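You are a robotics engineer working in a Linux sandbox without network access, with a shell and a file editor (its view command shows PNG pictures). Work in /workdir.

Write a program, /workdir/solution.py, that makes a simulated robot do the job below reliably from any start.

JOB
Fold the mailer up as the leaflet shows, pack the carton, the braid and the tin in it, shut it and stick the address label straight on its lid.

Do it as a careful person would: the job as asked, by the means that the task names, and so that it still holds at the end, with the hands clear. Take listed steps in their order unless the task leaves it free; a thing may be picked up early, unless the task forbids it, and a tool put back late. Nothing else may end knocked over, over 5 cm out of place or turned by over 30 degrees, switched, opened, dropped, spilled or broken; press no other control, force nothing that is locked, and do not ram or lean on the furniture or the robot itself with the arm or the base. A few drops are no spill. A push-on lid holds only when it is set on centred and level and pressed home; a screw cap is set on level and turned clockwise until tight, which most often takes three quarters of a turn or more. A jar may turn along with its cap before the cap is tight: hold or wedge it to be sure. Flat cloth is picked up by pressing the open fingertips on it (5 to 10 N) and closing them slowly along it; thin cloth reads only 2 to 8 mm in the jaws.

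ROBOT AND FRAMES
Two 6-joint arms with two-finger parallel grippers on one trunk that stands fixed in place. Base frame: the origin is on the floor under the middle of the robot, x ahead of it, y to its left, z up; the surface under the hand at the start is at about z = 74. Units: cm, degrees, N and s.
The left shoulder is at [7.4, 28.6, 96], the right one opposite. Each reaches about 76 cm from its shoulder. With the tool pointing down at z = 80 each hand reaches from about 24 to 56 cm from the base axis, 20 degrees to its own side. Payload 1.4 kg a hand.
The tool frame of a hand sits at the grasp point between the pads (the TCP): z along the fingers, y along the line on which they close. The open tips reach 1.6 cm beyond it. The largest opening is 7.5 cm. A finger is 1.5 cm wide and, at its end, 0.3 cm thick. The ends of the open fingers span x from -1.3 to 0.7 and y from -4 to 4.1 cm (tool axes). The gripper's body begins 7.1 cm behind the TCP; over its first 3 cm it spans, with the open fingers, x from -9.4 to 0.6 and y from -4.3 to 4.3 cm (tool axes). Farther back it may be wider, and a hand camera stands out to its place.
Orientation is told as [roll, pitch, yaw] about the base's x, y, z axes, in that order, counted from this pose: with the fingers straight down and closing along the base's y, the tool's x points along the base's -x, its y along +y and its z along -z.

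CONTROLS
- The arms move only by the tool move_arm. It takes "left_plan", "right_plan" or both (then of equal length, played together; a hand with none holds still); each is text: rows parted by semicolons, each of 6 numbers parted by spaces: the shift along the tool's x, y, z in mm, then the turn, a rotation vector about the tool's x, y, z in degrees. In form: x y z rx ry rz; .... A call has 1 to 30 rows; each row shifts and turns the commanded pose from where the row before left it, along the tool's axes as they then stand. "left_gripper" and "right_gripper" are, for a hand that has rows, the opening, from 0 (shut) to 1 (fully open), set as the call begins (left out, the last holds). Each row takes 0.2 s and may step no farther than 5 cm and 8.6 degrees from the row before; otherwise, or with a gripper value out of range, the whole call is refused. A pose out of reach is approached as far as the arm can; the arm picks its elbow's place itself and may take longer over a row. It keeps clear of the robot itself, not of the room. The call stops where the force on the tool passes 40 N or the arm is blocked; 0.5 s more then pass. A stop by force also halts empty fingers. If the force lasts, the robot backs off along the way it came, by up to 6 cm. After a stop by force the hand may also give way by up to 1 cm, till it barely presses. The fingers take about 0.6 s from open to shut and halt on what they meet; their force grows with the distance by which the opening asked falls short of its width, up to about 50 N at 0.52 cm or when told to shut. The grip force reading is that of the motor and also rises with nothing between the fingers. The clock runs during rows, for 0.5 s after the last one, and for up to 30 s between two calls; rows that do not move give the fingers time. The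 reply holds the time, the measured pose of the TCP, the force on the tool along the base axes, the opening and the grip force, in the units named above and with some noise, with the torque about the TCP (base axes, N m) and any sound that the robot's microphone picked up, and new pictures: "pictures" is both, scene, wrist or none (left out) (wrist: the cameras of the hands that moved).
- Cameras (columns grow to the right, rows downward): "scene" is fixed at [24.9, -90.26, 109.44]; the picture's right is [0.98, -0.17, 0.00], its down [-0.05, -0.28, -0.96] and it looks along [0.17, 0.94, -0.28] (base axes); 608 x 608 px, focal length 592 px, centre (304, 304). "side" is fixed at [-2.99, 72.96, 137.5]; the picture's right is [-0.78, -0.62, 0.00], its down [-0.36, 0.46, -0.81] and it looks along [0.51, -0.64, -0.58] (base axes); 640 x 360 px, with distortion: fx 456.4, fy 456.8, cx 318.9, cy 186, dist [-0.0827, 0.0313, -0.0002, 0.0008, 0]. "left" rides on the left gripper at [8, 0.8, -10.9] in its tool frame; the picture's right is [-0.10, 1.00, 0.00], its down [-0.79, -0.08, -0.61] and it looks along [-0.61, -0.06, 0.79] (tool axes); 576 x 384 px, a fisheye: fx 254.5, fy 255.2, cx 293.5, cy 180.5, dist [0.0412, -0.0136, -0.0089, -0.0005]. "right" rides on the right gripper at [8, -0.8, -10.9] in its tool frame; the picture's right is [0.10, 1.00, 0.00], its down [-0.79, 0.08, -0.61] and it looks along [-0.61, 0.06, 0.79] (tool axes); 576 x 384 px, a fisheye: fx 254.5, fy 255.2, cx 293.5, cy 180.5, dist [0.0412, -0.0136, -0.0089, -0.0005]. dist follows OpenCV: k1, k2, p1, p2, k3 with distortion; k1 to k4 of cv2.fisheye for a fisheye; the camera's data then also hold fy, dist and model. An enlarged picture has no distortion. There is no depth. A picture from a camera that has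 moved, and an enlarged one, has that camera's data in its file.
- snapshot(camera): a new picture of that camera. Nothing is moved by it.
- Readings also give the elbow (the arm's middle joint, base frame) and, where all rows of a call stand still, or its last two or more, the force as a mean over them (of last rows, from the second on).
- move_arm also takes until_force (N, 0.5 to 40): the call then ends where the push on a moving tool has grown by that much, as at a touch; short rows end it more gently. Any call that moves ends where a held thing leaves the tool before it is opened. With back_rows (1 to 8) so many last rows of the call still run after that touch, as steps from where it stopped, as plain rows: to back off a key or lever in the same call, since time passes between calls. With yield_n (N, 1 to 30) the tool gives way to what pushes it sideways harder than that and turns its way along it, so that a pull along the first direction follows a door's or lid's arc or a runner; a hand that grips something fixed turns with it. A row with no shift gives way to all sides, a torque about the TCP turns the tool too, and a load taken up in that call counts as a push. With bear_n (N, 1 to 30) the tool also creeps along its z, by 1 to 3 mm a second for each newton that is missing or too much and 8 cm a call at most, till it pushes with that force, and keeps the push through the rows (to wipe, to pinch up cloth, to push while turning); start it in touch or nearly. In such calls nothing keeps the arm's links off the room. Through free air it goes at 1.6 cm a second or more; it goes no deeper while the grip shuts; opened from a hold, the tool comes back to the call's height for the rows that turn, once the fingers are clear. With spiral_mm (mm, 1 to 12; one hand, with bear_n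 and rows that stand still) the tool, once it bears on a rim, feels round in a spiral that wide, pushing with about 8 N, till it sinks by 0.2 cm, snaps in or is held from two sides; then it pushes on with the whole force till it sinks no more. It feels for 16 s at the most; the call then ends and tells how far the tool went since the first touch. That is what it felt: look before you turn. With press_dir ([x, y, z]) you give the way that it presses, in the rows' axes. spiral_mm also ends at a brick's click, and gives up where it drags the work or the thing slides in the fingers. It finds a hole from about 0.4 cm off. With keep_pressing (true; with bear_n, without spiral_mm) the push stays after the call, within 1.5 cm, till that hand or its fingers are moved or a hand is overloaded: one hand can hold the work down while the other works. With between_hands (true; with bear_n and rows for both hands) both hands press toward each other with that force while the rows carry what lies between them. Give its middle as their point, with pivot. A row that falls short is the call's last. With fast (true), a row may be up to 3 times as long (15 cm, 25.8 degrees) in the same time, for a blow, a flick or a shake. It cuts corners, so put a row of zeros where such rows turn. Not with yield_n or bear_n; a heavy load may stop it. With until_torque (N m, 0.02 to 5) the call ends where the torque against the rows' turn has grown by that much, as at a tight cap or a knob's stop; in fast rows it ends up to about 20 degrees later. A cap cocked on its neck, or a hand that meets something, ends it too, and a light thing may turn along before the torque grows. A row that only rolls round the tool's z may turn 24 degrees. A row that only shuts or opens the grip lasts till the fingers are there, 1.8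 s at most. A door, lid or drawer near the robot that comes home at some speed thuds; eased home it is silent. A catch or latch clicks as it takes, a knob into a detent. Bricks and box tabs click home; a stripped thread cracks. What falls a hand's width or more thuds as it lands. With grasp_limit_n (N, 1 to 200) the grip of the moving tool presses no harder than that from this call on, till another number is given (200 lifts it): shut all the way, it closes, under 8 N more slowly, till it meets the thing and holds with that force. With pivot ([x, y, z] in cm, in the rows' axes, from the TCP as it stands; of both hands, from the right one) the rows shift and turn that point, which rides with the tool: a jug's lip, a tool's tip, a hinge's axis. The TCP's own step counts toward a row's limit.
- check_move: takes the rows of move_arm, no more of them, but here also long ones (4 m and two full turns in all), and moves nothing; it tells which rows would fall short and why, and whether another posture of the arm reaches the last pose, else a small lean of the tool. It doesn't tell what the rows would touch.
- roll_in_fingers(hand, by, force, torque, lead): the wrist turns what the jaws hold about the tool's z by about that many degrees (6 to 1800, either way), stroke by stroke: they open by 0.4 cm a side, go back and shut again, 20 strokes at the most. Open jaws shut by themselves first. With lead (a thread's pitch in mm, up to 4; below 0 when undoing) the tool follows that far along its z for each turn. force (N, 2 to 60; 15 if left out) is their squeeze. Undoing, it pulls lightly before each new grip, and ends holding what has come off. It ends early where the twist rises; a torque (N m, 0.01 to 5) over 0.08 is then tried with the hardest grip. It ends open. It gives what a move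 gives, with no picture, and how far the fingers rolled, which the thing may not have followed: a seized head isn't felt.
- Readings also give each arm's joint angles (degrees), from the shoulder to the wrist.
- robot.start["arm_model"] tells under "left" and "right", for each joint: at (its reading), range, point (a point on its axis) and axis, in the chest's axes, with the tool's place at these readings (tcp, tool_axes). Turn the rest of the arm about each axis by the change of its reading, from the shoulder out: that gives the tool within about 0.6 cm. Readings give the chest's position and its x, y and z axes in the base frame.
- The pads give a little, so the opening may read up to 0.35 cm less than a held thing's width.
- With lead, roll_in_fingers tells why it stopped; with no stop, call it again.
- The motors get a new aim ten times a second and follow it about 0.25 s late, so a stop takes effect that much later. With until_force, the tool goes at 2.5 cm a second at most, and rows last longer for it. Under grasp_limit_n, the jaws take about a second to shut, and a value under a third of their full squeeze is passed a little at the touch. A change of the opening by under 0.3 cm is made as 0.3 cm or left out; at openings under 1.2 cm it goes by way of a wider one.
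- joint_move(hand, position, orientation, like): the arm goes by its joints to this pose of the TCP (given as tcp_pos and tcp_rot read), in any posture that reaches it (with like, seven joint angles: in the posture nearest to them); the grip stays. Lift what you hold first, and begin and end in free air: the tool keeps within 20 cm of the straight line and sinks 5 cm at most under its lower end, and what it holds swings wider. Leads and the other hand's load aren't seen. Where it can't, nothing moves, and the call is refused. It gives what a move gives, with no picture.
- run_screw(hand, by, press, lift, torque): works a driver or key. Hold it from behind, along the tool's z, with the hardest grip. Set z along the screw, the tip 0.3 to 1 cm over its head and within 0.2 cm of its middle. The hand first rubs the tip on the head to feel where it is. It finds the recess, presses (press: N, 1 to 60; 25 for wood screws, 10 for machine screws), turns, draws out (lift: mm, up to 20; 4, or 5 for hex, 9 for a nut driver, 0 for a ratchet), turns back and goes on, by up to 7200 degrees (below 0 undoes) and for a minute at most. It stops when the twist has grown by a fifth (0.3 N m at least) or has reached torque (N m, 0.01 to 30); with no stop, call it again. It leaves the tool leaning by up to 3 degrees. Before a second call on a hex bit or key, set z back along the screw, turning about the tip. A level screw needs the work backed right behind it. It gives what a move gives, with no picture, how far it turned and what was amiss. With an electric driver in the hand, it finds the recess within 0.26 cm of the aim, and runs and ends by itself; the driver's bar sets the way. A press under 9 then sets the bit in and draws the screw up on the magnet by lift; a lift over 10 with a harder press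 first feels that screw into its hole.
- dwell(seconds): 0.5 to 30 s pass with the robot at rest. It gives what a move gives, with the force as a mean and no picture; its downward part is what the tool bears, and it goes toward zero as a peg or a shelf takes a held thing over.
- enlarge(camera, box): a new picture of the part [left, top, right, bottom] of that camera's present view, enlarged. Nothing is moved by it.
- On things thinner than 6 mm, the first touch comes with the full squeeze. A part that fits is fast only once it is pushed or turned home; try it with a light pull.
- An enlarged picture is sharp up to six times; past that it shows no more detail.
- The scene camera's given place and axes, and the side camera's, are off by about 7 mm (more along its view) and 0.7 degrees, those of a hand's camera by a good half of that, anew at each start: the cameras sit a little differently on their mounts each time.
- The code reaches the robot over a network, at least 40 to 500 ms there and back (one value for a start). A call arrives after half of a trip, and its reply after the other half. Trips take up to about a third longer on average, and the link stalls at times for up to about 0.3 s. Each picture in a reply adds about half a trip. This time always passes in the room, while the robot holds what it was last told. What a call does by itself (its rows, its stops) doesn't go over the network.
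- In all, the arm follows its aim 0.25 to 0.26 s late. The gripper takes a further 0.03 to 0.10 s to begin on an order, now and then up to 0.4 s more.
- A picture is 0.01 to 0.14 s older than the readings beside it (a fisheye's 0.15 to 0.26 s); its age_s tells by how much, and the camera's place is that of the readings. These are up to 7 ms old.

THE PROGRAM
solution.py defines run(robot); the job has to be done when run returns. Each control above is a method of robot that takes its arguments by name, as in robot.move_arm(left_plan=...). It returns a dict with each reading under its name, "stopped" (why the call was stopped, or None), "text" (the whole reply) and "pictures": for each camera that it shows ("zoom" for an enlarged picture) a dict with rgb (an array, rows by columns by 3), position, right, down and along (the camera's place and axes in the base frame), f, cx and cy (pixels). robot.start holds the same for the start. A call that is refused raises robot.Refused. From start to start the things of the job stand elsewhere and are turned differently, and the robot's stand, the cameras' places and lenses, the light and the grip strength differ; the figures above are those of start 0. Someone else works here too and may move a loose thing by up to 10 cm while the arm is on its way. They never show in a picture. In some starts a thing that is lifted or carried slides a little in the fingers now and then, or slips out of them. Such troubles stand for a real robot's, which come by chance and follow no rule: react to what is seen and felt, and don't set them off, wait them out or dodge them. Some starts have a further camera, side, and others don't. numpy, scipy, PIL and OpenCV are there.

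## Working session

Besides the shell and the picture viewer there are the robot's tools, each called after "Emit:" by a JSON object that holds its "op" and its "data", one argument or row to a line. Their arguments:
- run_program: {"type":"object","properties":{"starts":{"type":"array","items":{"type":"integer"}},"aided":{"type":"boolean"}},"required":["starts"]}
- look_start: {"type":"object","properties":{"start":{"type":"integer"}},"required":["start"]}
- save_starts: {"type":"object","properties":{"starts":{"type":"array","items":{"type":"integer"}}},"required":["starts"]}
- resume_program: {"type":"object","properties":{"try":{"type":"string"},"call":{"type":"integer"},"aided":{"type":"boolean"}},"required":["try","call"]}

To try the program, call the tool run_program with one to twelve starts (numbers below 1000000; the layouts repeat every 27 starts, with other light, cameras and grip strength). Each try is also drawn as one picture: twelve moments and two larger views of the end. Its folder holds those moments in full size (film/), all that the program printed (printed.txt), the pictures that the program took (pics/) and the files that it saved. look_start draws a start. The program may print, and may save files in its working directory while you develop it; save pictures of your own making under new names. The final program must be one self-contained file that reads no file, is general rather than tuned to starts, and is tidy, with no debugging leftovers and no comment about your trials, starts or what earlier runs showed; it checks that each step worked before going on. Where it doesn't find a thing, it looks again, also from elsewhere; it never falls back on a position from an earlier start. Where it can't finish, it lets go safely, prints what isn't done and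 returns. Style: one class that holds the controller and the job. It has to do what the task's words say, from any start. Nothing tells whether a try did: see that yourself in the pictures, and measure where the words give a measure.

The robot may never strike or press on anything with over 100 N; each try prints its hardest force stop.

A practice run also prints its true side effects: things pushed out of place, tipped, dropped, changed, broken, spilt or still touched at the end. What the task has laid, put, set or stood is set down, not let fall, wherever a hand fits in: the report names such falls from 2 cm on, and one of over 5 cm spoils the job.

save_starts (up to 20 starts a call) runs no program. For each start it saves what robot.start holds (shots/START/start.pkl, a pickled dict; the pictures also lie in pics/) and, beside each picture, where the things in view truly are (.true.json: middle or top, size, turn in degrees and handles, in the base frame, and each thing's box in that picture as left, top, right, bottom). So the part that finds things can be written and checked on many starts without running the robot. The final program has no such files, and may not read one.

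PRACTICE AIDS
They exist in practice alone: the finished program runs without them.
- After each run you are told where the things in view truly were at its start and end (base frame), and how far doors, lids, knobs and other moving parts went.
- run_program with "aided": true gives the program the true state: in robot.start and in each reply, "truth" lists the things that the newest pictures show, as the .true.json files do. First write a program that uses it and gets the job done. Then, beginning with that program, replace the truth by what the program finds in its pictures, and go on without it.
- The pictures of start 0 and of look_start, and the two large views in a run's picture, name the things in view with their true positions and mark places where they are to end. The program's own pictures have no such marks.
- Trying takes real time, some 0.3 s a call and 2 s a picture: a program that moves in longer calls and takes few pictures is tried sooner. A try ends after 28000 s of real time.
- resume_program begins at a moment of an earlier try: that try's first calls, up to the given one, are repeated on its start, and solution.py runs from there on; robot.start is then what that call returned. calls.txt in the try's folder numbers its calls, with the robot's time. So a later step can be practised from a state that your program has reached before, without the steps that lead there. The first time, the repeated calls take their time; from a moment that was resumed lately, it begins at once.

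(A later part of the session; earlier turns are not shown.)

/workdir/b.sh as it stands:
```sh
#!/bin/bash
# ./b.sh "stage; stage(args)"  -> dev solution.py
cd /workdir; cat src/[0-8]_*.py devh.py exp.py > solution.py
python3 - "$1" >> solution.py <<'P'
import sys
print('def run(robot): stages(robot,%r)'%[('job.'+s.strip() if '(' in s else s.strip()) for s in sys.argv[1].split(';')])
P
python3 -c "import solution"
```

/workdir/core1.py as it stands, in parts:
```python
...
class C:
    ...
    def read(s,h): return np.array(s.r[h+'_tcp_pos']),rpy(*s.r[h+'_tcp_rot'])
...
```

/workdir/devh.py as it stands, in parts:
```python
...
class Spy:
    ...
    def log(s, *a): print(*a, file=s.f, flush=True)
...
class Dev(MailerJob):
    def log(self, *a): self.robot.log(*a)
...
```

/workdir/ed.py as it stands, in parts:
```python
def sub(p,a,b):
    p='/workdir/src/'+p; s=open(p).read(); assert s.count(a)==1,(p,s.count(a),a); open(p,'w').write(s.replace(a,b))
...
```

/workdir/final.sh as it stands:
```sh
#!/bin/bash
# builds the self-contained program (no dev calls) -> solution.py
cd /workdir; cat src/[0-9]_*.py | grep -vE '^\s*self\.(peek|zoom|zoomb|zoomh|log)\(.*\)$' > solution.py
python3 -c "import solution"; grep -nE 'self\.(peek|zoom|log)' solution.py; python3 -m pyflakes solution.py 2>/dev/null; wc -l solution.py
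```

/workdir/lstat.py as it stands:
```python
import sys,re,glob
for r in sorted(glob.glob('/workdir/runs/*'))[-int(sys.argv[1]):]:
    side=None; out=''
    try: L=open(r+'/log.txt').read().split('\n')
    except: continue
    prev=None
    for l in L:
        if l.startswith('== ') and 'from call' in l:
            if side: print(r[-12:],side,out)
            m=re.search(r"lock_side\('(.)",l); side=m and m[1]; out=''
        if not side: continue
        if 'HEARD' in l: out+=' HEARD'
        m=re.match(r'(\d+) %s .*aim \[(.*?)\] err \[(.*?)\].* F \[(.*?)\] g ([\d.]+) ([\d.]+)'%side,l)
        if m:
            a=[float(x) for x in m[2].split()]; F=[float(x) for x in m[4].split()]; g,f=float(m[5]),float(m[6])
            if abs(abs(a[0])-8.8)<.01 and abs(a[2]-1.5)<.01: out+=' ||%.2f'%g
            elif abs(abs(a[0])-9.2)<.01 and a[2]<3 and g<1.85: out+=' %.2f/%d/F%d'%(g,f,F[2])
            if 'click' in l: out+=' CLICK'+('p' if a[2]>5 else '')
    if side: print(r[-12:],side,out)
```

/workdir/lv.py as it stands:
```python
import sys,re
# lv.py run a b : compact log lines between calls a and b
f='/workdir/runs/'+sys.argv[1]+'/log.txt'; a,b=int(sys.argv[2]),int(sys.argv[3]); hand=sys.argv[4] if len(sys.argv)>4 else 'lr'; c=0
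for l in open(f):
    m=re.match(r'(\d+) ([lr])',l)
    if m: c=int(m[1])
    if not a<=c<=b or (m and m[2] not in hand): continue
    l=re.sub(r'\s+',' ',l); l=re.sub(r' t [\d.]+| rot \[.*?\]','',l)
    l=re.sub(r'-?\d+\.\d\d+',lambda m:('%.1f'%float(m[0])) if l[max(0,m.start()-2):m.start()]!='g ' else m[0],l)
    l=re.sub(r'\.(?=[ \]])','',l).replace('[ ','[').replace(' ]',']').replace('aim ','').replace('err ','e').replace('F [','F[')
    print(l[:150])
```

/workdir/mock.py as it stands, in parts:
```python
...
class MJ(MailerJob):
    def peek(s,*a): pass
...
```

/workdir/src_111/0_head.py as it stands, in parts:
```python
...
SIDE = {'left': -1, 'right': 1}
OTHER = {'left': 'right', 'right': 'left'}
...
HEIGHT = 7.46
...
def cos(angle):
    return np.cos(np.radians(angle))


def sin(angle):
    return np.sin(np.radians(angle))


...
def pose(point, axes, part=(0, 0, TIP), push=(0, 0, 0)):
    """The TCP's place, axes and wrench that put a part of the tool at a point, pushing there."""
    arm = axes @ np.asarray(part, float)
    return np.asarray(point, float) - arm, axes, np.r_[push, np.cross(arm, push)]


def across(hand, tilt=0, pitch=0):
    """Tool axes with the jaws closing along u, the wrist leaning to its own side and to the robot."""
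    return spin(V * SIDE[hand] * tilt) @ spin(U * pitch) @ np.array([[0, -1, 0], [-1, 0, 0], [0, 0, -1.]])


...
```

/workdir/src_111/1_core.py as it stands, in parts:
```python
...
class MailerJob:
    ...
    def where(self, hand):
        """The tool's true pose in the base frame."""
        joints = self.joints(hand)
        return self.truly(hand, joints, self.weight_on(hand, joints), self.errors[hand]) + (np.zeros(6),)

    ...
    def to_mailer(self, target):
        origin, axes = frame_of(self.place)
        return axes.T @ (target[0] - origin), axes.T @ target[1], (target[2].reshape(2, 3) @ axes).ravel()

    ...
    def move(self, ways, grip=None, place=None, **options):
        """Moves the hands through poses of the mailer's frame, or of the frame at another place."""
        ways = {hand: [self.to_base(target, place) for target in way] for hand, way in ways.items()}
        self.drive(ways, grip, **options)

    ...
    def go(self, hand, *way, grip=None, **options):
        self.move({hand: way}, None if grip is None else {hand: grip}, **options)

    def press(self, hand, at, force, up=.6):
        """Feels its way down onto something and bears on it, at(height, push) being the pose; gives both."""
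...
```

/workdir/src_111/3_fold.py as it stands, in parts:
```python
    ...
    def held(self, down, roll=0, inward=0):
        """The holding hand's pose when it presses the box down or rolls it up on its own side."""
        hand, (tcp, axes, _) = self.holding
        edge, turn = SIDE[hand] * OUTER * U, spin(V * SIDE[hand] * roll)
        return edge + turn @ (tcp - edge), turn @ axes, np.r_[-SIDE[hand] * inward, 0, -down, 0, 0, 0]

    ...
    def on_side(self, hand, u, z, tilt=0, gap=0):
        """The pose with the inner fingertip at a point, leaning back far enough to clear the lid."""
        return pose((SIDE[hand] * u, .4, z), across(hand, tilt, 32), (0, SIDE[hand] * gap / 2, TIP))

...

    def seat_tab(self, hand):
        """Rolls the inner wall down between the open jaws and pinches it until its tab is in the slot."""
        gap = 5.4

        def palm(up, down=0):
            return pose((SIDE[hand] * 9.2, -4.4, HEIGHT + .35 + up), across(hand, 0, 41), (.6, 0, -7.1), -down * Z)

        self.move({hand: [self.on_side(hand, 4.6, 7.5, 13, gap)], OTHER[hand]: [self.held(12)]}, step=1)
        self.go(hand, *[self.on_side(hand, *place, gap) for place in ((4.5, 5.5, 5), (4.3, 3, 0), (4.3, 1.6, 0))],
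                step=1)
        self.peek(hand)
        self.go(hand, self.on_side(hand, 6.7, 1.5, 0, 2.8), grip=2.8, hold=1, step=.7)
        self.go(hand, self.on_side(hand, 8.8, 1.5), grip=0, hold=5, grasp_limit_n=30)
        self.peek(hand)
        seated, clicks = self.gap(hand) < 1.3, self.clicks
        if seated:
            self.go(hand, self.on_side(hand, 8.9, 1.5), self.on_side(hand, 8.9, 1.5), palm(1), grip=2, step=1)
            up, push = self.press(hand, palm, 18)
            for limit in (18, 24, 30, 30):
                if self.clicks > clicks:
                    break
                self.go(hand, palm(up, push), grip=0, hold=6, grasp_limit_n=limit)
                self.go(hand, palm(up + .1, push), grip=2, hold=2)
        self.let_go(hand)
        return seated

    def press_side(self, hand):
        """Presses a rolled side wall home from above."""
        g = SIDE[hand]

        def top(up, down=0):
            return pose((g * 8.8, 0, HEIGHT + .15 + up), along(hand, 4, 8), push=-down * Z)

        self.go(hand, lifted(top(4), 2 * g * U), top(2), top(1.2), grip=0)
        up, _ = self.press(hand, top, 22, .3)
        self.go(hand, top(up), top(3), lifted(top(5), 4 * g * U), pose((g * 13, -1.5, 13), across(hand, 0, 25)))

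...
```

```bash
cd /workdir && export OMP_NUM_THREADS=1 OPENBLAS_NUM_THREADS=1 && python3 - <<'P'
from ed import *
sub('3_fold.py', '''            for limit in (18, 24, 30, 30):
                if self.clicks > clicks:
                    break
                self.go(hand, palm(up, push), grip=0, hold=6, grasp_limit_n=limit)
                self.go(hand, palm(up + .1, push), grip=2, hold=2)
''', '''            for more, limit in ((0, 20), (0, 30), (3, 38), (5, 45), (6, 45)):
                if self.clicks > clicks:
                    break
                more = min(more, max(0, (29 - felt) / 1.4))
                self.go(hand, palm(up, push + more), grip=0, hold=7, grasp_limit_n=limit)
                self.go(hand, palm(up, push + more), grip=2, hold=3)
''')
sub('3_fold.py', '''            up, push = self.press(hand, palm, 18)
''', '''            up, push = self.press(hand, palm, 18)
            felt = self.reply[f'{hand}_force'][2]
''')
P
./b.sh "$(sed 's/; change_hands.*//' stages1.txt)"; grep -n "from call" runs/104_start1040/log.txt | head -14; grep -n "from call" runs/101_start1009/log.txt | head -14
```

```text
1:== look_around from call 0 real 0
25:== square_up from call 11 real 13
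127:== job.crease_back_ear('right') from call 59 real 116
152:== job.crease_back_ear('left') from call 76 real 148
177:== stand_front_wall from call 93 real 178
213:== job.crease_front_ear('left') from call 119 real 246
230:== job.crease_front_ear('right') from call 132 real 283
247:== raise_back_wall from call 145 real 317
277:== job.roll_side('right') from call 168 real 375
291:== job.lock_side('right') from call 178 real 400
386:== change_hands from call 262 real 650
401:== job.roll_side('left') from call 271 real 678
415:== job.lock_side('left') from call 281 real 702
441:== pack from call 303 real 760
1:== look_around from call 0 real 0
25:== square_up from call 11 real 16
67:== job.crease_back_ear('right') from call 31 real 58
92:== job.crease_back_ear('left') from call 48 real 104
117:== stand_front_wall from call 65 real 148
152:== job.crease_front_ear('left') from call 90 real 256
169:== job.crease_front_ear('right') from call 103 real 307
186:== raise_back_wall from call 116 real 358
216:== job.roll_side('right') from call 139 real 445
230:== job.lock_side('right') from call 149 real 481
296:== change_hands from call 207 real 716
311:== job.roll_side('left') from call 216 real 751
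325:== job.lock_side('left') from call 226 real 788
350:== pack from call 247 real 877
```

Emit:
{"op": "resume_program", "data": {
  "try": "104_start1038",
  "call": 150,
  "aided": true
}}

```text
start 1038: the program ran to its end; ended at 323 s after 23 calls; force stops 0; side effects: parcel left back ear is still touched; picture: runs/113_start1038/film.png
truly, at the start (base frame, cm): mailer middle [34.4, -2.3, 74.1], turned -75.0 degrees; carton middle [28.1, -40.4, 75.2], turned -91.0 degrees; mailer inside top [34.8, -2.2, 74.3], turned -75.0 degrees; braid middle [36.3, -41.0, 75.2], turned -98.0 degrees; tin middle [44.6, -41.6, 75.2], turned -86.0 degrees; address label middle [37.8, 32.8, 81.5], turned -59.0 degrees; mailer front wall middle [26.0, -4.7, 74.1], turned to -0.0 degrees (shut 90.0, open 0.0); mailer left front ear middle [23.1, 6.2, 74.1], turned to -0.0 degrees (shut 90.0, open 0.0); mailer left outer wall middle [31.0, 10.2, 74.1], turned to -0.0 degrees (shut 90.0, open 0.0); mailer left wall top middle [29.9, 14.0, 74.1], turned to 0.0 degrees (shut 90.0, open 0.0); mailer back wall middle [42.9, 0.0, 74.1], turned to -0.0 degrees (shut 90.0, open 0.0); mailer right front ear middle [29.0, -15.5, 74.1], turned to -0.0 degrees (shut 90.0, open 0.0); mailer left back ear middle [39.8, 10.8, 74.1], turned to 0.0 degrees (shut 90.0, open 0.0); mailer right outer wall middle [37.8, -14.9, 74.1], turned to -0.0 degrees (shut 90.0, open 0.0); mailer left inner wall middle [28.9, 17.8, 74.1], turned to 0.0 degrees (shut 90.0, open 0.0); mailer right back ear middle [45.7, -10.9, 74.1], turned to 0.0 degrees (shut 90.0, open 0.0)
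truly, at the end (base frame, cm): mailer middle [40.1, 0.3, 74.1], turned -89.0 degrees; carton middle [28.1, -40.4, 75.2], turned -91.0 degrees; mailer inside top [40.5, 0.3, 74.3], turned -89.0 degrees; braid middle [36.3, -41.0, 75.2], turned -98.0 degrees; tin middle [44.6, -41.6, 75.2], turned -86.0 degrees; address label middle [37.8, 32.8, 81.5], turned -59.0 degrees; mailer left back ear middle [42.7, 9.3, 77.6], turned to 92.1 degrees (shut 90.0, open 0.0); mailer left front ear middle [37.0, 9.0, 77.7], turned to 96.0 degrees (shut 90.0, open 0.0); mailer left outer wall middle [39.8, 13.3, 74.2], turned to 0.4 degrees (shut 90.0, open 0.0); mailer right lid wing middle [45.3, -10.5, 86.3], turned to 0.2 degrees (shut 90.0, open 0.0); mailer right wall top middle [40.3, -8.7, 81.5], turned to 86.4 degrees (shut 90.0, open 0.0); mailer left lid wing middle [44.9, 11.3, 86.3], turned to 0.1 degrees (shut 90.0, open 0.0); mailer back wall middle [45.2, 0.4, 77.8], turned to 91.1 degrees (shut 90.0, open 0.0); mailer left wall top middle [39.8, 17.3, 74.2], turned to 0.0 degrees (shut 90.0, open 0.0); mailer right front ear middle [37.3, -8.7, 77.7], turned to 89.5 degrees (shut 90.0, open 0.0); mailer right outer wall middle [40.3, -9.0, 77.8], turned to 89.6 degrees (shut 90.0, open 0.0)
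truly, parts that move: mailer front wall turns from 90 (shut) to 0 (open) degrees: -0 at the start, -0 to 86.8 on the way, 86.8 at the end; mailer left front ear turns from 90 (shut) to 0 (open) degrees: -0 at the start, -0 to 96 on the way, 96 at the end; mailer left outer wall turns from 90 (shut) to 0 (open) degrees: -0 at the start, -0 to 0.5 on the way, 0.4 at the end; mailer left wall top turns from 90 (shut) to 0 (open) degrees: 0 at the start, 0 to 0 on the way, 0 at the end; mailer back wall turns from 90 (shut) to 0 (open) degrees: -0 at the start, -0 to 91.1 on the way, 91.1 at the end; mailer right front ear turns from 90 (shut) to 0 (open) degrees: -0 at the start, -0 to 96.4 on the way, 89.5 at the end; mailer left back ear turns from 90 (shut) to 0 (open) degrees: 0 at the start, 0 to 92.3 on the way, 92.1 at the end; mailer right outer wall turns from 90 (shut) to 0 (open) degrees: -0 at the start, -0 to 90.4 on the way, 89.6 at the end
```

```bash
cd /workdir && ./final.sh; python3 lstat.py 1; R=$(ls runs | tail -1); python3 lv.py $R 156 200 r | head -50
```

```text
1894 solution.py
13_start1038 r  ||0.86 0.90/18/F13 CLICK
156 r [8.1 0.4 1.5] e[0.0 0.3 0.3] F[-1 1 6] g 2.66 3.7 
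157 r [8.8 0.4 1.5] e[0.0 0.3 0.2] F[0 -0 7] g 0.86 32.2 
 T 158 bw=90.9 fw=86.8 lbe=92.0 lfe=96.0 rfe=89.5 riw=110.6 row=90.0 rwt=69.5 [[40.1, 0.3, 74.1], -89.0, 0] 
159 r [9.2 1.8 2.6] e[0.0 -0.3 -0.3] F[-1 2 -1] g 1.94 0.0 
160 r [9.2 1.8 2.2] e[-0.1 -0.2 0.0] F[1 -0 6] g 1.98 0.2 
161 r [9.2 1.8 1.9] e[-0.1 -0.1 0.3] F[5 -8 15] g 1.98 1.1 
162 r [9.2 1.8 2.5] e[-0.0 -0.2 -0.4] F[2 -1 16] g 1.98 0.9 
== press r 18 up 0.9 felt 16 in 3 
163 r [9.2 1.8 2.5] e[-0.2 -0.2 -0.4] F[0 1 13] g 0.9 18.6 
164 r [9.2 1.8 2.5] e[-0.2 -0.3 -0.5] F[-1 1 8] g 1.98 0.0 click 
165 r [9.2 1.8 2.5] e[-0.1 -0.2 -0.2] F[0 -1 -3] g 2.02 0.1 
166 r [9.2 0.3 11] e[-0.1 -0.2 -0.2] F[-0 2 -3] g 3.02 0.1 
167 r [8.8 -0 8.8] e[-0.0 0.0 0.2] F[0 1 2] g 0.0 9.9 
168 r [8.8 -0 7.9] e[0.1 -0.1 0.1] F[0 -0 2] g 0.0 10.0 
169 r [8.8 -0 7.6] e[0.0 0.0 0.1] F[0 -1 2] g 0.0 9.7 
170 r [8.8 -0 7.3] e[0.1 -0.0 0.3] F[1 -2 9] g 0.0 9.3 
171 r [8.8 -0 7.6] e[0.2 -0.3 -0.4] F[-1 -2 24] g 0.0 9.5 
== press r 22 up -0.0 felt 24 in 4 
172 r [13 -1.5 13] e[0.0 -0.1 -0.1] F[-1 3 -0] g 0.0 9.0 
== end at call 173 real 76 
```

```bash
cd /workdir && python3 lstat.py 14 | grep 1038 | fold -w 200; python3 lv.py 104_start1038 200 400 r | grep -E '^ T|press r|\[9.2 1.8' | cut -c1-110 | head -70
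```

```text
04_start1038 r  ||0.86 0.90/22/F16 0.90/22/F16 0.86/33/F14 0.86/34/F15 ||0.86 0.90/21/F15 0.97/20/F17 0.86/33/F17 0.86/27/F14 ||0.86 1.44/15/F19 1.33/20/F20 0.86/32/F17 0.90/29/F19 ||0.86 1.58/15/F18 
1.44/20/F19 0.86/29/F13 0.86/27/F16 ||0.86 1.55/15/F14 1.33/20/F17 0.86/33/F15 0.86/32/F16 ||0.86 1.55/14/F18 1.44/21/F18 0.97/26/F19 0.86/33/F18 ||0.86 1.66/14/F20 1.58/22/F21 0.86/28/F19 0.86/32/F21
 ||0.86 1.66/13/F18 1.48/19/F18 0.86/28/F17 0.86/33/F15
13_start1038 r  ||0.86 0.90/18/F13 CLICK
== press r 22 up -0.0 felt 25 in 4 
 T 212 bw=91.2 lbe=92.3 lfe=96.0 rbe=89.3 rfe=89.8 riw=94.2 row=86.9 rwt=47.9 [[40.0, 0.3, 74.1], -90.0, 0] 
 T 215 bw=91.1 lbe=92.3 lfe=96.0 rbe=89.5 rfe=89.5 riw=111.0 row=90.0 rwt=69.1 [[40.0, 0.3, 74.2], -89.0, 0] 
216 r [9.2 1.8 2.6] e[-0.2 -0.1 -0.2] F[-3 2 -2] g 1.98 0.3 
217 r [9.2 1.8 2.2] e[-0.3 0.1 0.1] F[-0 -0 2] g 1.98 0.8 
218 r [9.2 1.8 1.9] e[-0.3 0.1 0.3] F[3 -6 8] g 1.98 0.8 
219 r [9.2 1.8 2.2] e[-0.2 0.0 -0.1] F[-0 -2 19] g 1.98 0.5 
== press r 18 up 0.6 felt 19 in 3 
220 r [9.2 1.8 2.2] e[-0.3 0.0 -0.1] F[3 -4 19] g 1.44 15.0 
221 r [9.2 1.8 2.3] e[-0.4 0.1 -0.2] F[-1 -2 15] g 2.02 0.2 
222 r [9.2 1.8 2.2] e[-0.2 0.0 -0.1] F[4 -4 20] g 1.33 20.3 
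223 r [9.2 1.8 2.3] e[-0.4 0.1 -0.1] F[-1 -0 16] g 2.02 0.0 
224 r [9.2 1.8 2.2] e[-0.1 0.1 -0.1] F[4 -4 17] g 0.86 32.4 
225 r [9.2 1.8 2.3] e[-0.4 0.1 -0.1] F[-2 -2 11] g 1.98 0.0 
226 r [9.2 1.8 2.2] e[-0.1 0.1 -0.1] F[3 -3 19] g 0.9 29.4 
227 r [9.2 1.8 2.3] e[-0.3 0.1 -0.1] F[-2 0 13] g 1.98 0.1 
228 r [9.2 1.8 2.3] e[-0.2 0.2 0.1] F[1 -2 1] g 1.98 0.1 
== press r 22 up 0.1 felt 24 in 5 
 T 242 bw=91.0 lbe=92.3 lfe=96.0 rbe=89.9 rfe=90.1 riw=80.8 row=87.3 rwt=63.1 [[40.1, 0.3, 74.2], -89.0, 0] 
 T 245 bw=91.0 lbe=92.3 lfe=96.0 rbe=89.6 rfe=89.6 riw=110.9 row=90.1 rwt=69.2 [[40.1, 0.3, 74.2], -89.0, 0] 
246 r [9.2 1.8 2.6] e[-0.2 -0.0 -0.1] F[-2 3 -3] g 1.98 0.8 
247 r [9.2 1.8 2.2] e[-0.2 0.1 0.1] F[-1 -1 4] g 1.98 0.0 
248 r [9.2 1.8 1.9] e[-0.3 0.2 0.3] F[3 -4 9] g 1.98 1.0 
249 r [9.2 1.8 2.2] e[-0.2 0.2 -0.1] F[-2 -0 16] g 1.94 0.1 
== press r 18 up 0.6 felt 16 in 3 
250 r [9.2 1.8 2.2] e[-0.4 0.1 -0.1] F[3 -2 18] g 1.58 15.0 
251 r [9.2 1.8 2.3] e[-0.3 0.1 -0.2] F[-1 1 12] g 1.94 0.1 
252 r [9.2 1.8 2.2] e[-0.3 0.1 -0.1] F[4 -3 19] g 1.44 20.0 
253 r [9.2 1.8 2.3] e[-0.2 0.2 -0.1] F[-1 -0 10] g 2.02 0.0 
254 r [9.2 1.8 2.2] e[-0.0 0.2 -0.1] F[-1 1 13] g 0.86 29.9 
255 r [9.2 1.8 2.3] e[-0.3 0.2 -0.1] F[-1 0 10] g 1.94 0.0 
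256 r [9.2 1.8 2.2] e[-0.0 0.2 -0.0] F[-2 3 16] g 0.86 27.0 
257 r [9.2 1.8 2.3] e[-0.3 0.2 -0.2] F[-1 -2 12] g 1.94 0.0 
258 r [9.2 1.8 2.3] e[0 0.2 0.0] F[2 -2 -1] g 1.98 0.2 
== press r 22 up -0.1 felt 24 in 4 
 T 271 bw=91.2 lbe=91.8 lfe=96.0 rbe=89.3 rfe=89.9 riw=95.3 row=87.0 rwt=47.6 [[40.1, 0.2, 74.1], -89.0, 0] 
 T 274 bw=91.1 lbe=91.8 lfe=96.0 rbe=89.5 rfe=89.5 riw=111.3 row=90.0 rwt=68.8 [[40.1, 0.2, 74.2], -89.0, 0] 
275 r [9.2 1.8 2.6] e[-0.2 0.0 -0.1] F[-3 2 -2] g 1.98 0.5 
276 r [9.2 1.8 2.2] e[-0.3 0.2 0.2] F[-1 -1 3] g 1.98 0.3 
277 r [9.2 1.8 1.9] e[-0.3 0.3 0.3] F[1 -2 6] g 1.98 0.1 
278 r [9.2 1.8 1.6] e[-0.3 0.3 0.5] F[3 -6 16] g 1.98 1.7 
279 r [9.2 1.8 2.2] e[-0.2 0.2 -0.1] F[-1 -3 12] g 1.94 0.0 
280 r [9.2 1.8 1.9] e[-0.2 0.2 0.1] F[1 -7 24] g 1.98 0.6 
281 r [9.2 1.8 2.2] e[-0.3 0.2 -0.1] F[1 -2 15] g 1.98 1.1 
== press r 18 up 0.6 felt 15 in 6 
282 r [9.2 1.8 2.2] e[-0.3 0.1 -0.1] F[1 -1 14] g 1.55 15.1 
283 r [9.2 1.8 2.3] e[-0.3 0.2 -0.2] F[-2 1 9] g 1.94 0.0 
284 r [9.2 1.8 2.2] e[-0.2 0.1 -0.1] F[2 -1 17] g 1.33 20.6 
285 r [9.2 1.8 2.3] e[-0.2 0.2 -0.2] F[-0 0 12] g 2.02 0.1 
286 r [9.2 1.8 2.2] e[-0.0 0.2 -0.1] F[2 -3 15] g 0.86 33.3 
287 r [9.2 1.8 2.3] e[-0.2 0.2 -0.1] F[-1 -0 11] g 1.94 0.1 
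288 r [9.2 1.8 2.2] e[0.1 0.2 -0.1] F[-2 0 16] g 0.86 32.5 
289 r [9.2 1.8 2.3] e[-0.3 0.3 -0.1] F[-1 -1 11] g 1.94 0.0 
290 r [9.2 1.8 2.3] e[-0.2 0.3 0.1] F[0 -2 -1] g 1.98 0.1 
== press r 22 up -0.1 felt 26 in 4 
 T 303 bw=91.1 lbe=91.4 lfe=95.9 rbe=90.3 rfe=90.2 riw=79.1 row=87.2 rwt=64.4 [[40.1, 0.2, 74.2], -89.0, 0] 
 T 306 bw=91.1 lbe=91.6 lfe=95.9 rbe=89.5 rfe=89.5 riw=111.0 row=90.0 rwt=69.1 [[40.1, 0.2, 74.2], -89.0, 0] 
307 r [9.2 1.8 2.6] e[-0.2 0.0 0] F[-2 2 -2] g 1.94 0.2 
308 r [9.2 1.8 2.2] e[-0.3 0.2 0.2] F[-2 -1 2] g 1.94 0.6 
309 r [9.2 1.8 1.9] e[-0.4 0.3 0.3] F[-2 1 4] g 1.94 0.3 
310 r [9.2 1.8 1.6] e[-0.4 0.3 0.5] F[1 -4 12] g 1.98 0.6 
311 r [9.2 1.8 2.1] e[-0.3 0.2 -0.0] F[1 -4 17] g 1.94 0.6 
== press r 18 up 0.4 felt 17 in 4 
312 r [9.2 1.8 2.1] e[-0.3 0.2 -0.0] F[4 -4 18] g 1.55 14.5 
313 r [9.2 1.8 2.2] e[-0.3 0.3 -0.1] F[-1 -0 14] g 1.94 0.1 
314 r [9.2 1.8 2.1] e[-0.3 0.2 0.0] F[4 -3 18] g 1.44 21.6 
315 r [9.2 1.8 2.2] e[-0.2 0.3 -0.1] F[-1 0 16] g 2.02 0.0 
316 r [9.2 1.8 2.1] e[-0.1 0.2 0.1] F[3 -2 19] g 0.97 26.2 
317 r [9.2 1.8 2.2] e[-0.3 0.3 -0.0] F[-1 -0 16] g 1.94 0.1 
318 r [9.2 1.8 2.1] e[0.0 0.3 0.1] F[-0 -1 18] g 0.86 33.2 
```

```bash
cd /workdir && export OMP_NUM_THREADS=1 OPENBLAS_NUM_THREADS=1 && cat > exp.py <<'P'
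def xtab(self, hand, tag):
    self.peek(hand); T=self.robot.truth
    a,b,c=[T.get(f'mailer {hand} {n}',{}).get('now',np.nan) for n in ('outer wall','wall top','inner wall')]
    r=self.reply
    self.log('##', self.robot.calls, tag, 'a %.1f b %.1f c %.1f tab %.3f z %.3f'%(a,b,c,-(7.31*cos(a)+.66*cos(a+b)+7.3*cos(a+b+c)),7.31*sin(a)+.66*sin(a+b)+7.3*sin(a+b+c)), 'clicks', self.clicks, 'gap', self.gap(hand), 'Fz', r[hand+'_force'][2], 'err', (self.to_mailer(self.where(hand))[0]-self.to_mailer(self.aim[hand])[0]).round(2))
def xseat(self, hand, u=9.5, wide=2.2, limits=(20,30,30)):
    gap = 5.4
    def palm(up, down=0, v=-4.4):
        return pose((SIDE[hand] * u, v, HEIGHT + .35 + up), across(hand, 0, 41), (.6, 0, -7.1), -down * Z)
    self.move({hand: [self.on_side(hand, 5.4, 8.9, 20, 5.4)], OTHER[hand]: [self.held(12, 0, 2)]}, step=1)
    self.move({hand: [self.on_side(hand, 4.6, 7.5, 13, gap)], OTHER[hand]: [self.held(12)]}, step=1)
    self.go(hand, *[self.on_side(hand, *place, gap) for place in ((4.5, 5.5, 5), (4.3, 3, 0), (4.3, 1.6, 0))], step=1)
    self.go(hand, self.on_side(hand, 6.7, 1.5, 0, 2.8), grip=2.8, hold=1, step=.7)
    self.go(hand, self.on_side(hand, 8.8, 1.5), grip=0, hold=5, grasp_limit_n=30); self.xtab(hand,'pinch')
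    self.go(hand, self.on_side(hand, 8.9, 1.5), self.on_side(hand, 8.9, 1.5), palm(1), grip=wide, step=1); self.xtab(hand,'open')
    up, push = self.press(hand, palm, 18); self.xtab(hand,'palm')
    for limit in limits:
        self.go(hand, palm(up, push), grip=0, hold=6, grasp_limit_n=limit); self.xtab(hand,'re %d'%limit)
        self.go(hand, palm(up, push), grip=wide, hold=2); self.xtab(hand,'open')
        if self.clicks: break
Dev.xtab, Dev.xseat = xtab, xseat
P
./b.sh "$(sed 's/; lock_side.*//' stages1.txt); xseat('right', 9.6, 2.4)"
```

```text
(no output)
```

Emit:
{"op": "resume_program", "data": {
  "try": "104_start1038",
  "call": 150,
  "aided": true
}}

```text
start 1038: the program ran to its end; ended at 308 s after 18 calls; force stops 0; side effects: parcel left back ear is still touched; parcel right roll is still touched; picture: runs/114_start1038/film.png
truly, at the start (base frame, cm): mailer middle [34.4, -2.3, 74.1], turned -75.0 degrees; carton middle [28.1, -40.4, 75.2], turned -91.0 degrees; mailer inside top [34.8, -2.2, 74.3], turned -75.0 degrees; braid middle [36.3, -41.0, 75.2], turned -98.0 degrees; tin middle [44.6, -41.6, 75.2], turned -86.0 degrees; address label middle [37.8, 32.8, 81.5], turned -59.0 degrees; mailer front wall middle [26.0, -4.7, 74.1], turned to -0.0 degrees (shut 90.0, open 0.0); mailer left front ear middle [23.1, 6.2, 74.1], turned to -0.0 degrees (shut 90.0, open 0.0); mailer left outer wall middle [31.0, 10.2, 74.1], turned to -0.0 degrees (shut 90.0, open 0.0); mailer left wall top middle [29.9, 14.0, 74.1], turned to 0.0 degrees (shut 90.0, open 0.0); mailer back wall middle [42.9, 0.0, 74.1], turned to -0.0 degrees (shut 90.0, open 0.0); mailer right front ear middle [29.0, -15.5, 74.1], turned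 to -0.0 degrees (shut 90.0, open 0.0); mailer left back ear middle [39.8, 10.8, 74.1], turned to 0.0 degrees (shut 90.0, open 0.0); mailer right outer wall middle [37.8, -14.9, 74.1], turned to -0.0 degrees (shut 90.0, open 0.0); mailer left inner wall middle [28.9, 17.8, 74.1], turned to 0.0 degrees (shut 90.0, open 0.0); mailer right back ear middle [45.7, -10.9, 74.1], turned to 0.0 degrees (shut 90.0, open 0.0)
truly, at the end (base frame, cm): mailer middle [40.1, 0.3, 74.1], turned -89.0 degrees; carton middle [28.1, -40.4, 75.2], turned -91.0 degrees; braid middle [36.3, -41.0, 75.2], turned -98.0 degrees; tin middle [44.6, -41.6, 75.2], turned -86.0 degrees; address label middle [37.8, 32.8, 81.5], turned -59.0 degrees; mailer right outer wall middle [40.3, -9.0, 77.8], turned to 89.6 degrees (shut 90.0, open 0.0); mailer right inner wall middle [40.3, -8.3, 78.0], turned to 97.5 degrees (shut 90.0, open 0.0); mailer left back ear middle [42.7, 9.3, 77.6], turned to 91.8 degrees (shut 90.0, open 0.0); mailer right front ear middle [37.3, -8.8, 77.7], turned to 89.4 degrees (shut 90.0, open 0.0); mailer right wall top middle [40.3, -8.7, 81.5], turned to 81.9 degrees (shut 90.0, open 0.0); mailer left front ear middle [36.9, 9.0, 77.7], turned to 96.0 degrees (shut 90.0, open 0.0); mailer left outer wall middle [39.8, 13.3, 74.2], turned to 0.4 degrees (shut 90.0, open 0.0); mailer left lid wing middle [44.8, 11.3, 86.3], turned to 0.1 degrees (shut 90.0, open 0.0); mailer back wall middle [45.2, 0.4, 77.8], turned to 91.0 degrees (shut 90.0, open 0.0); mailer left wall top middle [39.7, 17.3, 74.2], turned to 0.0 degrees (shut 90.0, open 0.0); mailer right lid wing middle [45.4, -10.5, 86.3], turned to -0.2 degrees (shut 90.0, open 0.0)
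truly, parts that move: mailer front wall turns from 90 (shut) to 0 (open) degrees: -0 at the start, -0 to 86.8 on the way, 86.8 at the end; mailer left front ear turns from 90 (shut) to 0 (open) degrees: -0 at the start, -0 to 96 on the way, 96 at the end; mailer left outer wall turns from 90 (shut) to 0 (open) degrees: -0 at the start, -0 to 0.5 on the way, 0.4 at the end; mailer left wall top turns from 90 (shut) to 0 (open) degrees: 0 at the start, 0 to 0 on the way, 0 at the end; mailer back wall turns from 90 (shut) to 0 (open) degrees: -0 at the start, -0 to 91.1 on the way, 91 at the end; mailer right front ear turns from 90 (shut) to 0 (open) degrees: -0 at the start, -0 to 96.4 on the way, 89.4 at the end; mailer left back ear turns from 90 (shut) to 0 (open) degrees: 0 at the start, 0 to 92 on the way, 91.8 at the end; mailer right outer wall turns from 90 (shut) to 0 (open) degrees: -0 at the start, -0 to 90.4 on the way, 89.6 at the end
```

Emit:
{"op": "resume_program", "data": {
  "try": "104_start1040",
  "call": 178,
  "aided": true
}}

```text
start 1040: the program ran to its end; ended at 346 s after 17 calls; force stops 0; side effects: parcel left back ear is still touched; parcel right roll is still touched; picture: runs/115_start1040/film.png
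truly, at the start (base frame, cm): mailer middle [50.5, 2.5, 74.1], turned -32.0 degrees; carton middle [45.1, -41.5, 75.2], turned -22.0 degrees; mailer inside top [50.7, 2.8, 74.3], turned -32.0 degrees; braid middle [48.5, -34.0, 75.2], turned -29.0 degrees; tin middle [52.0, -26.5, 75.2], turned -17.0 degrees; address label middle [54.5, 37.3, 81.5], turned -85.0 degrees; mailer left inner wall middle [32.9, 13.7, 74.1], turned to 0.0 degrees (shut 90.0, open 0.0); mailer left wall top middle [36.2, 11.6, 74.1], turned to 0.0 degrees (shut 90.0, open 0.0); mailer left outer wall middle [39.5, 9.5, 74.1], turned to -0.0 degrees (shut 90.0, open 0.0); mailer left front ear middle [36.3, 1.2, 74.1], turned to -0.0 degrees (shut 90.0, open 0.0); mailer left back ear middle [45.6, 15.9, 74.1], turned to 0.0 degrees (shut 90.0, open 0.0); mailer front wall middle [45.8, -4.9, 74.1], turned to 0.0 degrees (shut 90.0, open 0.0); mailer left lid wing middle [50.6, 23.0, 74.1], turned to 0.0 degrees (shut 90.0, open 0.0); mailer back wall middle [55.2, 10.0, 74.1], turned to -0.0 degrees (shut 90.0, open 0.0); order tray middle [48.5, -34.0, 74.6], turned -25.0 degrees; mailer lid middle [59.8, 17.2, 74.1], turned to -0.0 degrees (shut 90.0, open 0.0)
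truly, at the end (base frame, cm): mailer middle [40.0, 0.9, 74.1], turned -91.0 degrees; carton middle [45.1, -41.5, 75.2], turned -22.0 degrees; mailer inside top [40.4, 0.9, 74.3], turned -91.0 degrees; braid middle [48.5, -34.0, 75.2], turned -29.0 degrees; tin middle [52.0, -26.5, 75.2], turned -17.0 degrees; address label middle [54.5, 37.3, 81.5], turned -85.0 degrees; mailer right outer wall middle [39.9, -8.5, 77.8], turned to 89.6 degrees (shut 90.0, open 0.0); mailer right inner wall middle [39.9, -7.8, 78.0], turned to 96.7 degrees (shut 90.0, open 0.0); mailer left back ear middle [43.0, 9.7, 77.6], turned to 92.4 degrees (shut 90.0, open 0.0); mailer right back ear middle [42.7, -8.2, 77.6], turned to 89.5 degrees (shut 90.0, open 0.0); mailer right front ear middle [36.9, -8.1, 77.7], turned to 89.4 degrees (shut 90.0, open 0.0); mailer right wall top middle [39.9, -8.1, 81.5], turned to 82.7 degrees (shut 90.0, open 0.0); mailer left front ear middle [37.1, 9.6, 77.7], turned to 96.8 degrees (shut 90.0, open 0.0); mailer left outer wall middle [40.2, 13.9, 74.2], turned to 0.5 degrees (shut 90.0, open 0.0); mailer left lid wing middle [45.2, 11.7, 86.3], turned to 0.2 degrees (shut 90.0, open 0.0); mailer back wall middle [45.1, 0.8, 77.8], turned to 91.0 degrees (shut 90.0, open 0.0)
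truly, parts that move: mailer left inner wall turns from 90 (shut) to 0 (open) degrees: 0 at the start, 0 to 0 on the way, 0 at the end; mailer left wall top turns from 90 (shut) to 0 (open) degrees: 0 at the start, 0 to 0.3 on the way, 0.2 at the end; mailer left outer wall turns from 90 (shut) to 0 (open) degrees: -0 at the start, -0 to 7.1 on the way, 0.5 at the end; mailer left front ear turns from 90 (shut) to 0 (open) degrees: -0 at the start, -38.3 to 172 on the way, 96.8 at the end; mailer left back ear turns from 90 (shut) to 0 (open) degrees: 0 at the start, 0 to 172 on the way, 92.4 at the end; mailer front wall turns from 90 (shut) to 0 (open) degrees: 0 at the start, 0 to 149.6 on the way, 86.6 at the end; mailer left lid wing turns from 90 (shut) to 0 (open) degrees: 0 at the start, 0 to 0.2 on the way, 0.2 at the end; mailer back wall turns from 90 (shut) to 0 (open) degrees: -0 at the start, -0 to 91.1 on the way, 91 at the end
```

```bash
cd /workdir && ./final.sh; for R in $(ls runs | tail -2); do echo $R; grep '##' runs/$R/log.txt; done
```

```text
1894 solution.py
114_start1038
## 157 pinch a 90.0 b 69.4 c 110.7 tab 0.605 z 0.242 clicks 0 gap 0.86 Fz 4.3 err [0.05 0.25 0.21]
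## 159 open a 89.9 b 69.3 c 109.5 tab 0.770 z 0.246 clicks 0 gap 2.38 Fz -3.2 err [-0.07 -0.31 -0.25]
## 163 palm a 89.9 b 70.1 c 108.6 tab 0.786 z 0.238 clicks 0 gap 2.38 Fz 15.5 err [-0.09 -0.27 -0.37]
## 165 re 20 a 90.0 b 71.8 c 108.3 tab 0.614 z 0.216 clicks 0 gap 0.9 Fz 12.8 err [-0.47 -0.27 -0.39]
## 167 open a 89.6 b 81.5 c 97.9 tab 0.728 z 0.113 clicks 1 gap 2.38 Fz 9.0 err [-0.48 -0.37 -0.51]
115_start1040
## 185 pinch a 90.0 b 69.4 c 110.7 tab 0.605 z 0.242 clicks 0 gap 0.85 Fz 5.1 err [-0.06  0.35  0.19]
## 187 open a 89.9 b 69.3 c 109.6 tab 0.757 z 0.246 clicks 0 gap 2.37 Fz -0.7 err [-0.16 -0.38 -0.28]
## 190 palm a 89.9 b 70.2 c 108.6 tab 0.773 z 0.237 clicks 0 gap 2.37 Fz 20.5 err [-0.03 -0.32 -0.35]
## 192 re 20 a 90.0 b 72.3 c 107.8 tab 0.616 z 0.211 clicks 0 gap 0.92 Fz 13.7 err [-0.57 -0.28 -0.35]
## 194 open a 89.6 b 82.4 c 97.0 tab 0.730 z 0.103 clicks 1 gap 2.39 Fz 11.0 err [-0.62 -0.3  -0.43]
```

```bash
cd /workdir && export OMP_NUM_THREADS=1 OPENBLAS_NUM_THREADS=1 && python3 - <<'P'
from ed import *
s=open('src/3_fold.py').read()
i=s.index("    def seat_tab"); j=s.index("    def press_side")
print(s[i:j])
P
```

```text
    def seat_tab(self, hand):
        """Rolls the inner wall down between the open jaws and pinches it until its tab is in the slot."""
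        gap = 5.4

        def palm(up, down=0):
            return pose((SIDE[hand] * 9.2, -4.4, HEIGHT + .35 + up), across(hand, 0, 41), (.6, 0, -7.1), -down * Z)

        self.move({hand: [self.on_side(hand, 4.6, 7.5, 13, gap)], OTHER[hand]: [self.held(12)]}, step=1)
        self.go(hand, *[self.on_side(hand, *place, gap) for place in ((4.5, 5.5, 5), (4.3, 3, 0), (4.3, 1.6, 0))],
                step=1)
        self.peek(hand)
        self.go(hand, self.on_side(hand, 6.7, 1.5, 0, 2.8), grip=2.8, hold=1, step=.7)
        self.go(hand, self.on_side(hand, 8.8, 1.5), grip=0, hold=5, grasp_limit_n=30)
        self.peek(hand)
        seated, clicks = self.gap(hand) < 1.3, self.clicks
        if seated:
            self.go(hand, self.on_side(hand, 8.9, 1.5), self.on_side(hand, 8.9, 1.5), palm(1), grip=2, step=1)
            up, push = self.press(hand, palm, 18)
            felt = self.reply[f'{hand}_force'][2]
            for more, limit in ((0, 20), (0, 30), (3, 38), (5, 45), (6, 45)):
                if self.clicks > clicks:
                    break
                more = min(more, max(0, (29 - felt) / 1.4))
                self.go(hand, palm(up, push + more), grip=0, hold=7, grasp_limit_n=limit)
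                self.go(hand, palm(up, push + more), grip=2, hold=3)
        self.let_go(hand)
        return seated
```

```bash
cd /workdir && export OMP_NUM_THREADS=1 OPENBLAS_NUM_THREADS=1 && python3 - <<'P'
from ed import *
sub('3_fold.py', "pose((SIDE[hand] * 9.2, -4.4, HEIGHT + .35 + up)", "pose((SIDE[hand] * 9.6, -4.4, HEIGHT + .35 + up)")
sub('3_fold.py', '''            self.go(hand, self.on_side(hand, 8.9, 1.5), self.on_side(hand, 8.9, 1.5), palm(1), grip=2, step=1)
            up, push = self.press(hand, palm, 18)
            felt = self.reply[f'{hand}_force'][2]
            for more, limit in ((0, 20), (0, 30), (3, 38), (5, 45), (6, 45)):
                if self.clicks > clicks:
                    break
                more = min(more, max(0, (29 - felt) / 1.4))
                self.go(hand, palm(up, push + more), grip=0, hold=7, grasp_limit_n=limit)
                self.go(hand, palm(up, push + more), grip=2, hold=3)
''', '''            self.go(hand, self.on_side(hand, 8.9, 1.5), self.on_side(hand, 8.9, 1.5), palm(1), grip=2.4, step=1)
            up, push = self.press(hand, palm, 18)
            for more, limit in ((0, 20), (0, 30), (2.5, 36), (4.5, 42)):
                if self.clicks > clicks:
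                    break
                self.go(hand, palm(up, push + more), grip=0, hold=6, grasp_limit_n=limit)
                self.go(hand, palm(up, push + more), grip=2.4, hold=2)
''')
P
awk 'length>120' src/*.py; ./b.sh "$(cat stages1.txt)"
```

```text
(no output)
```

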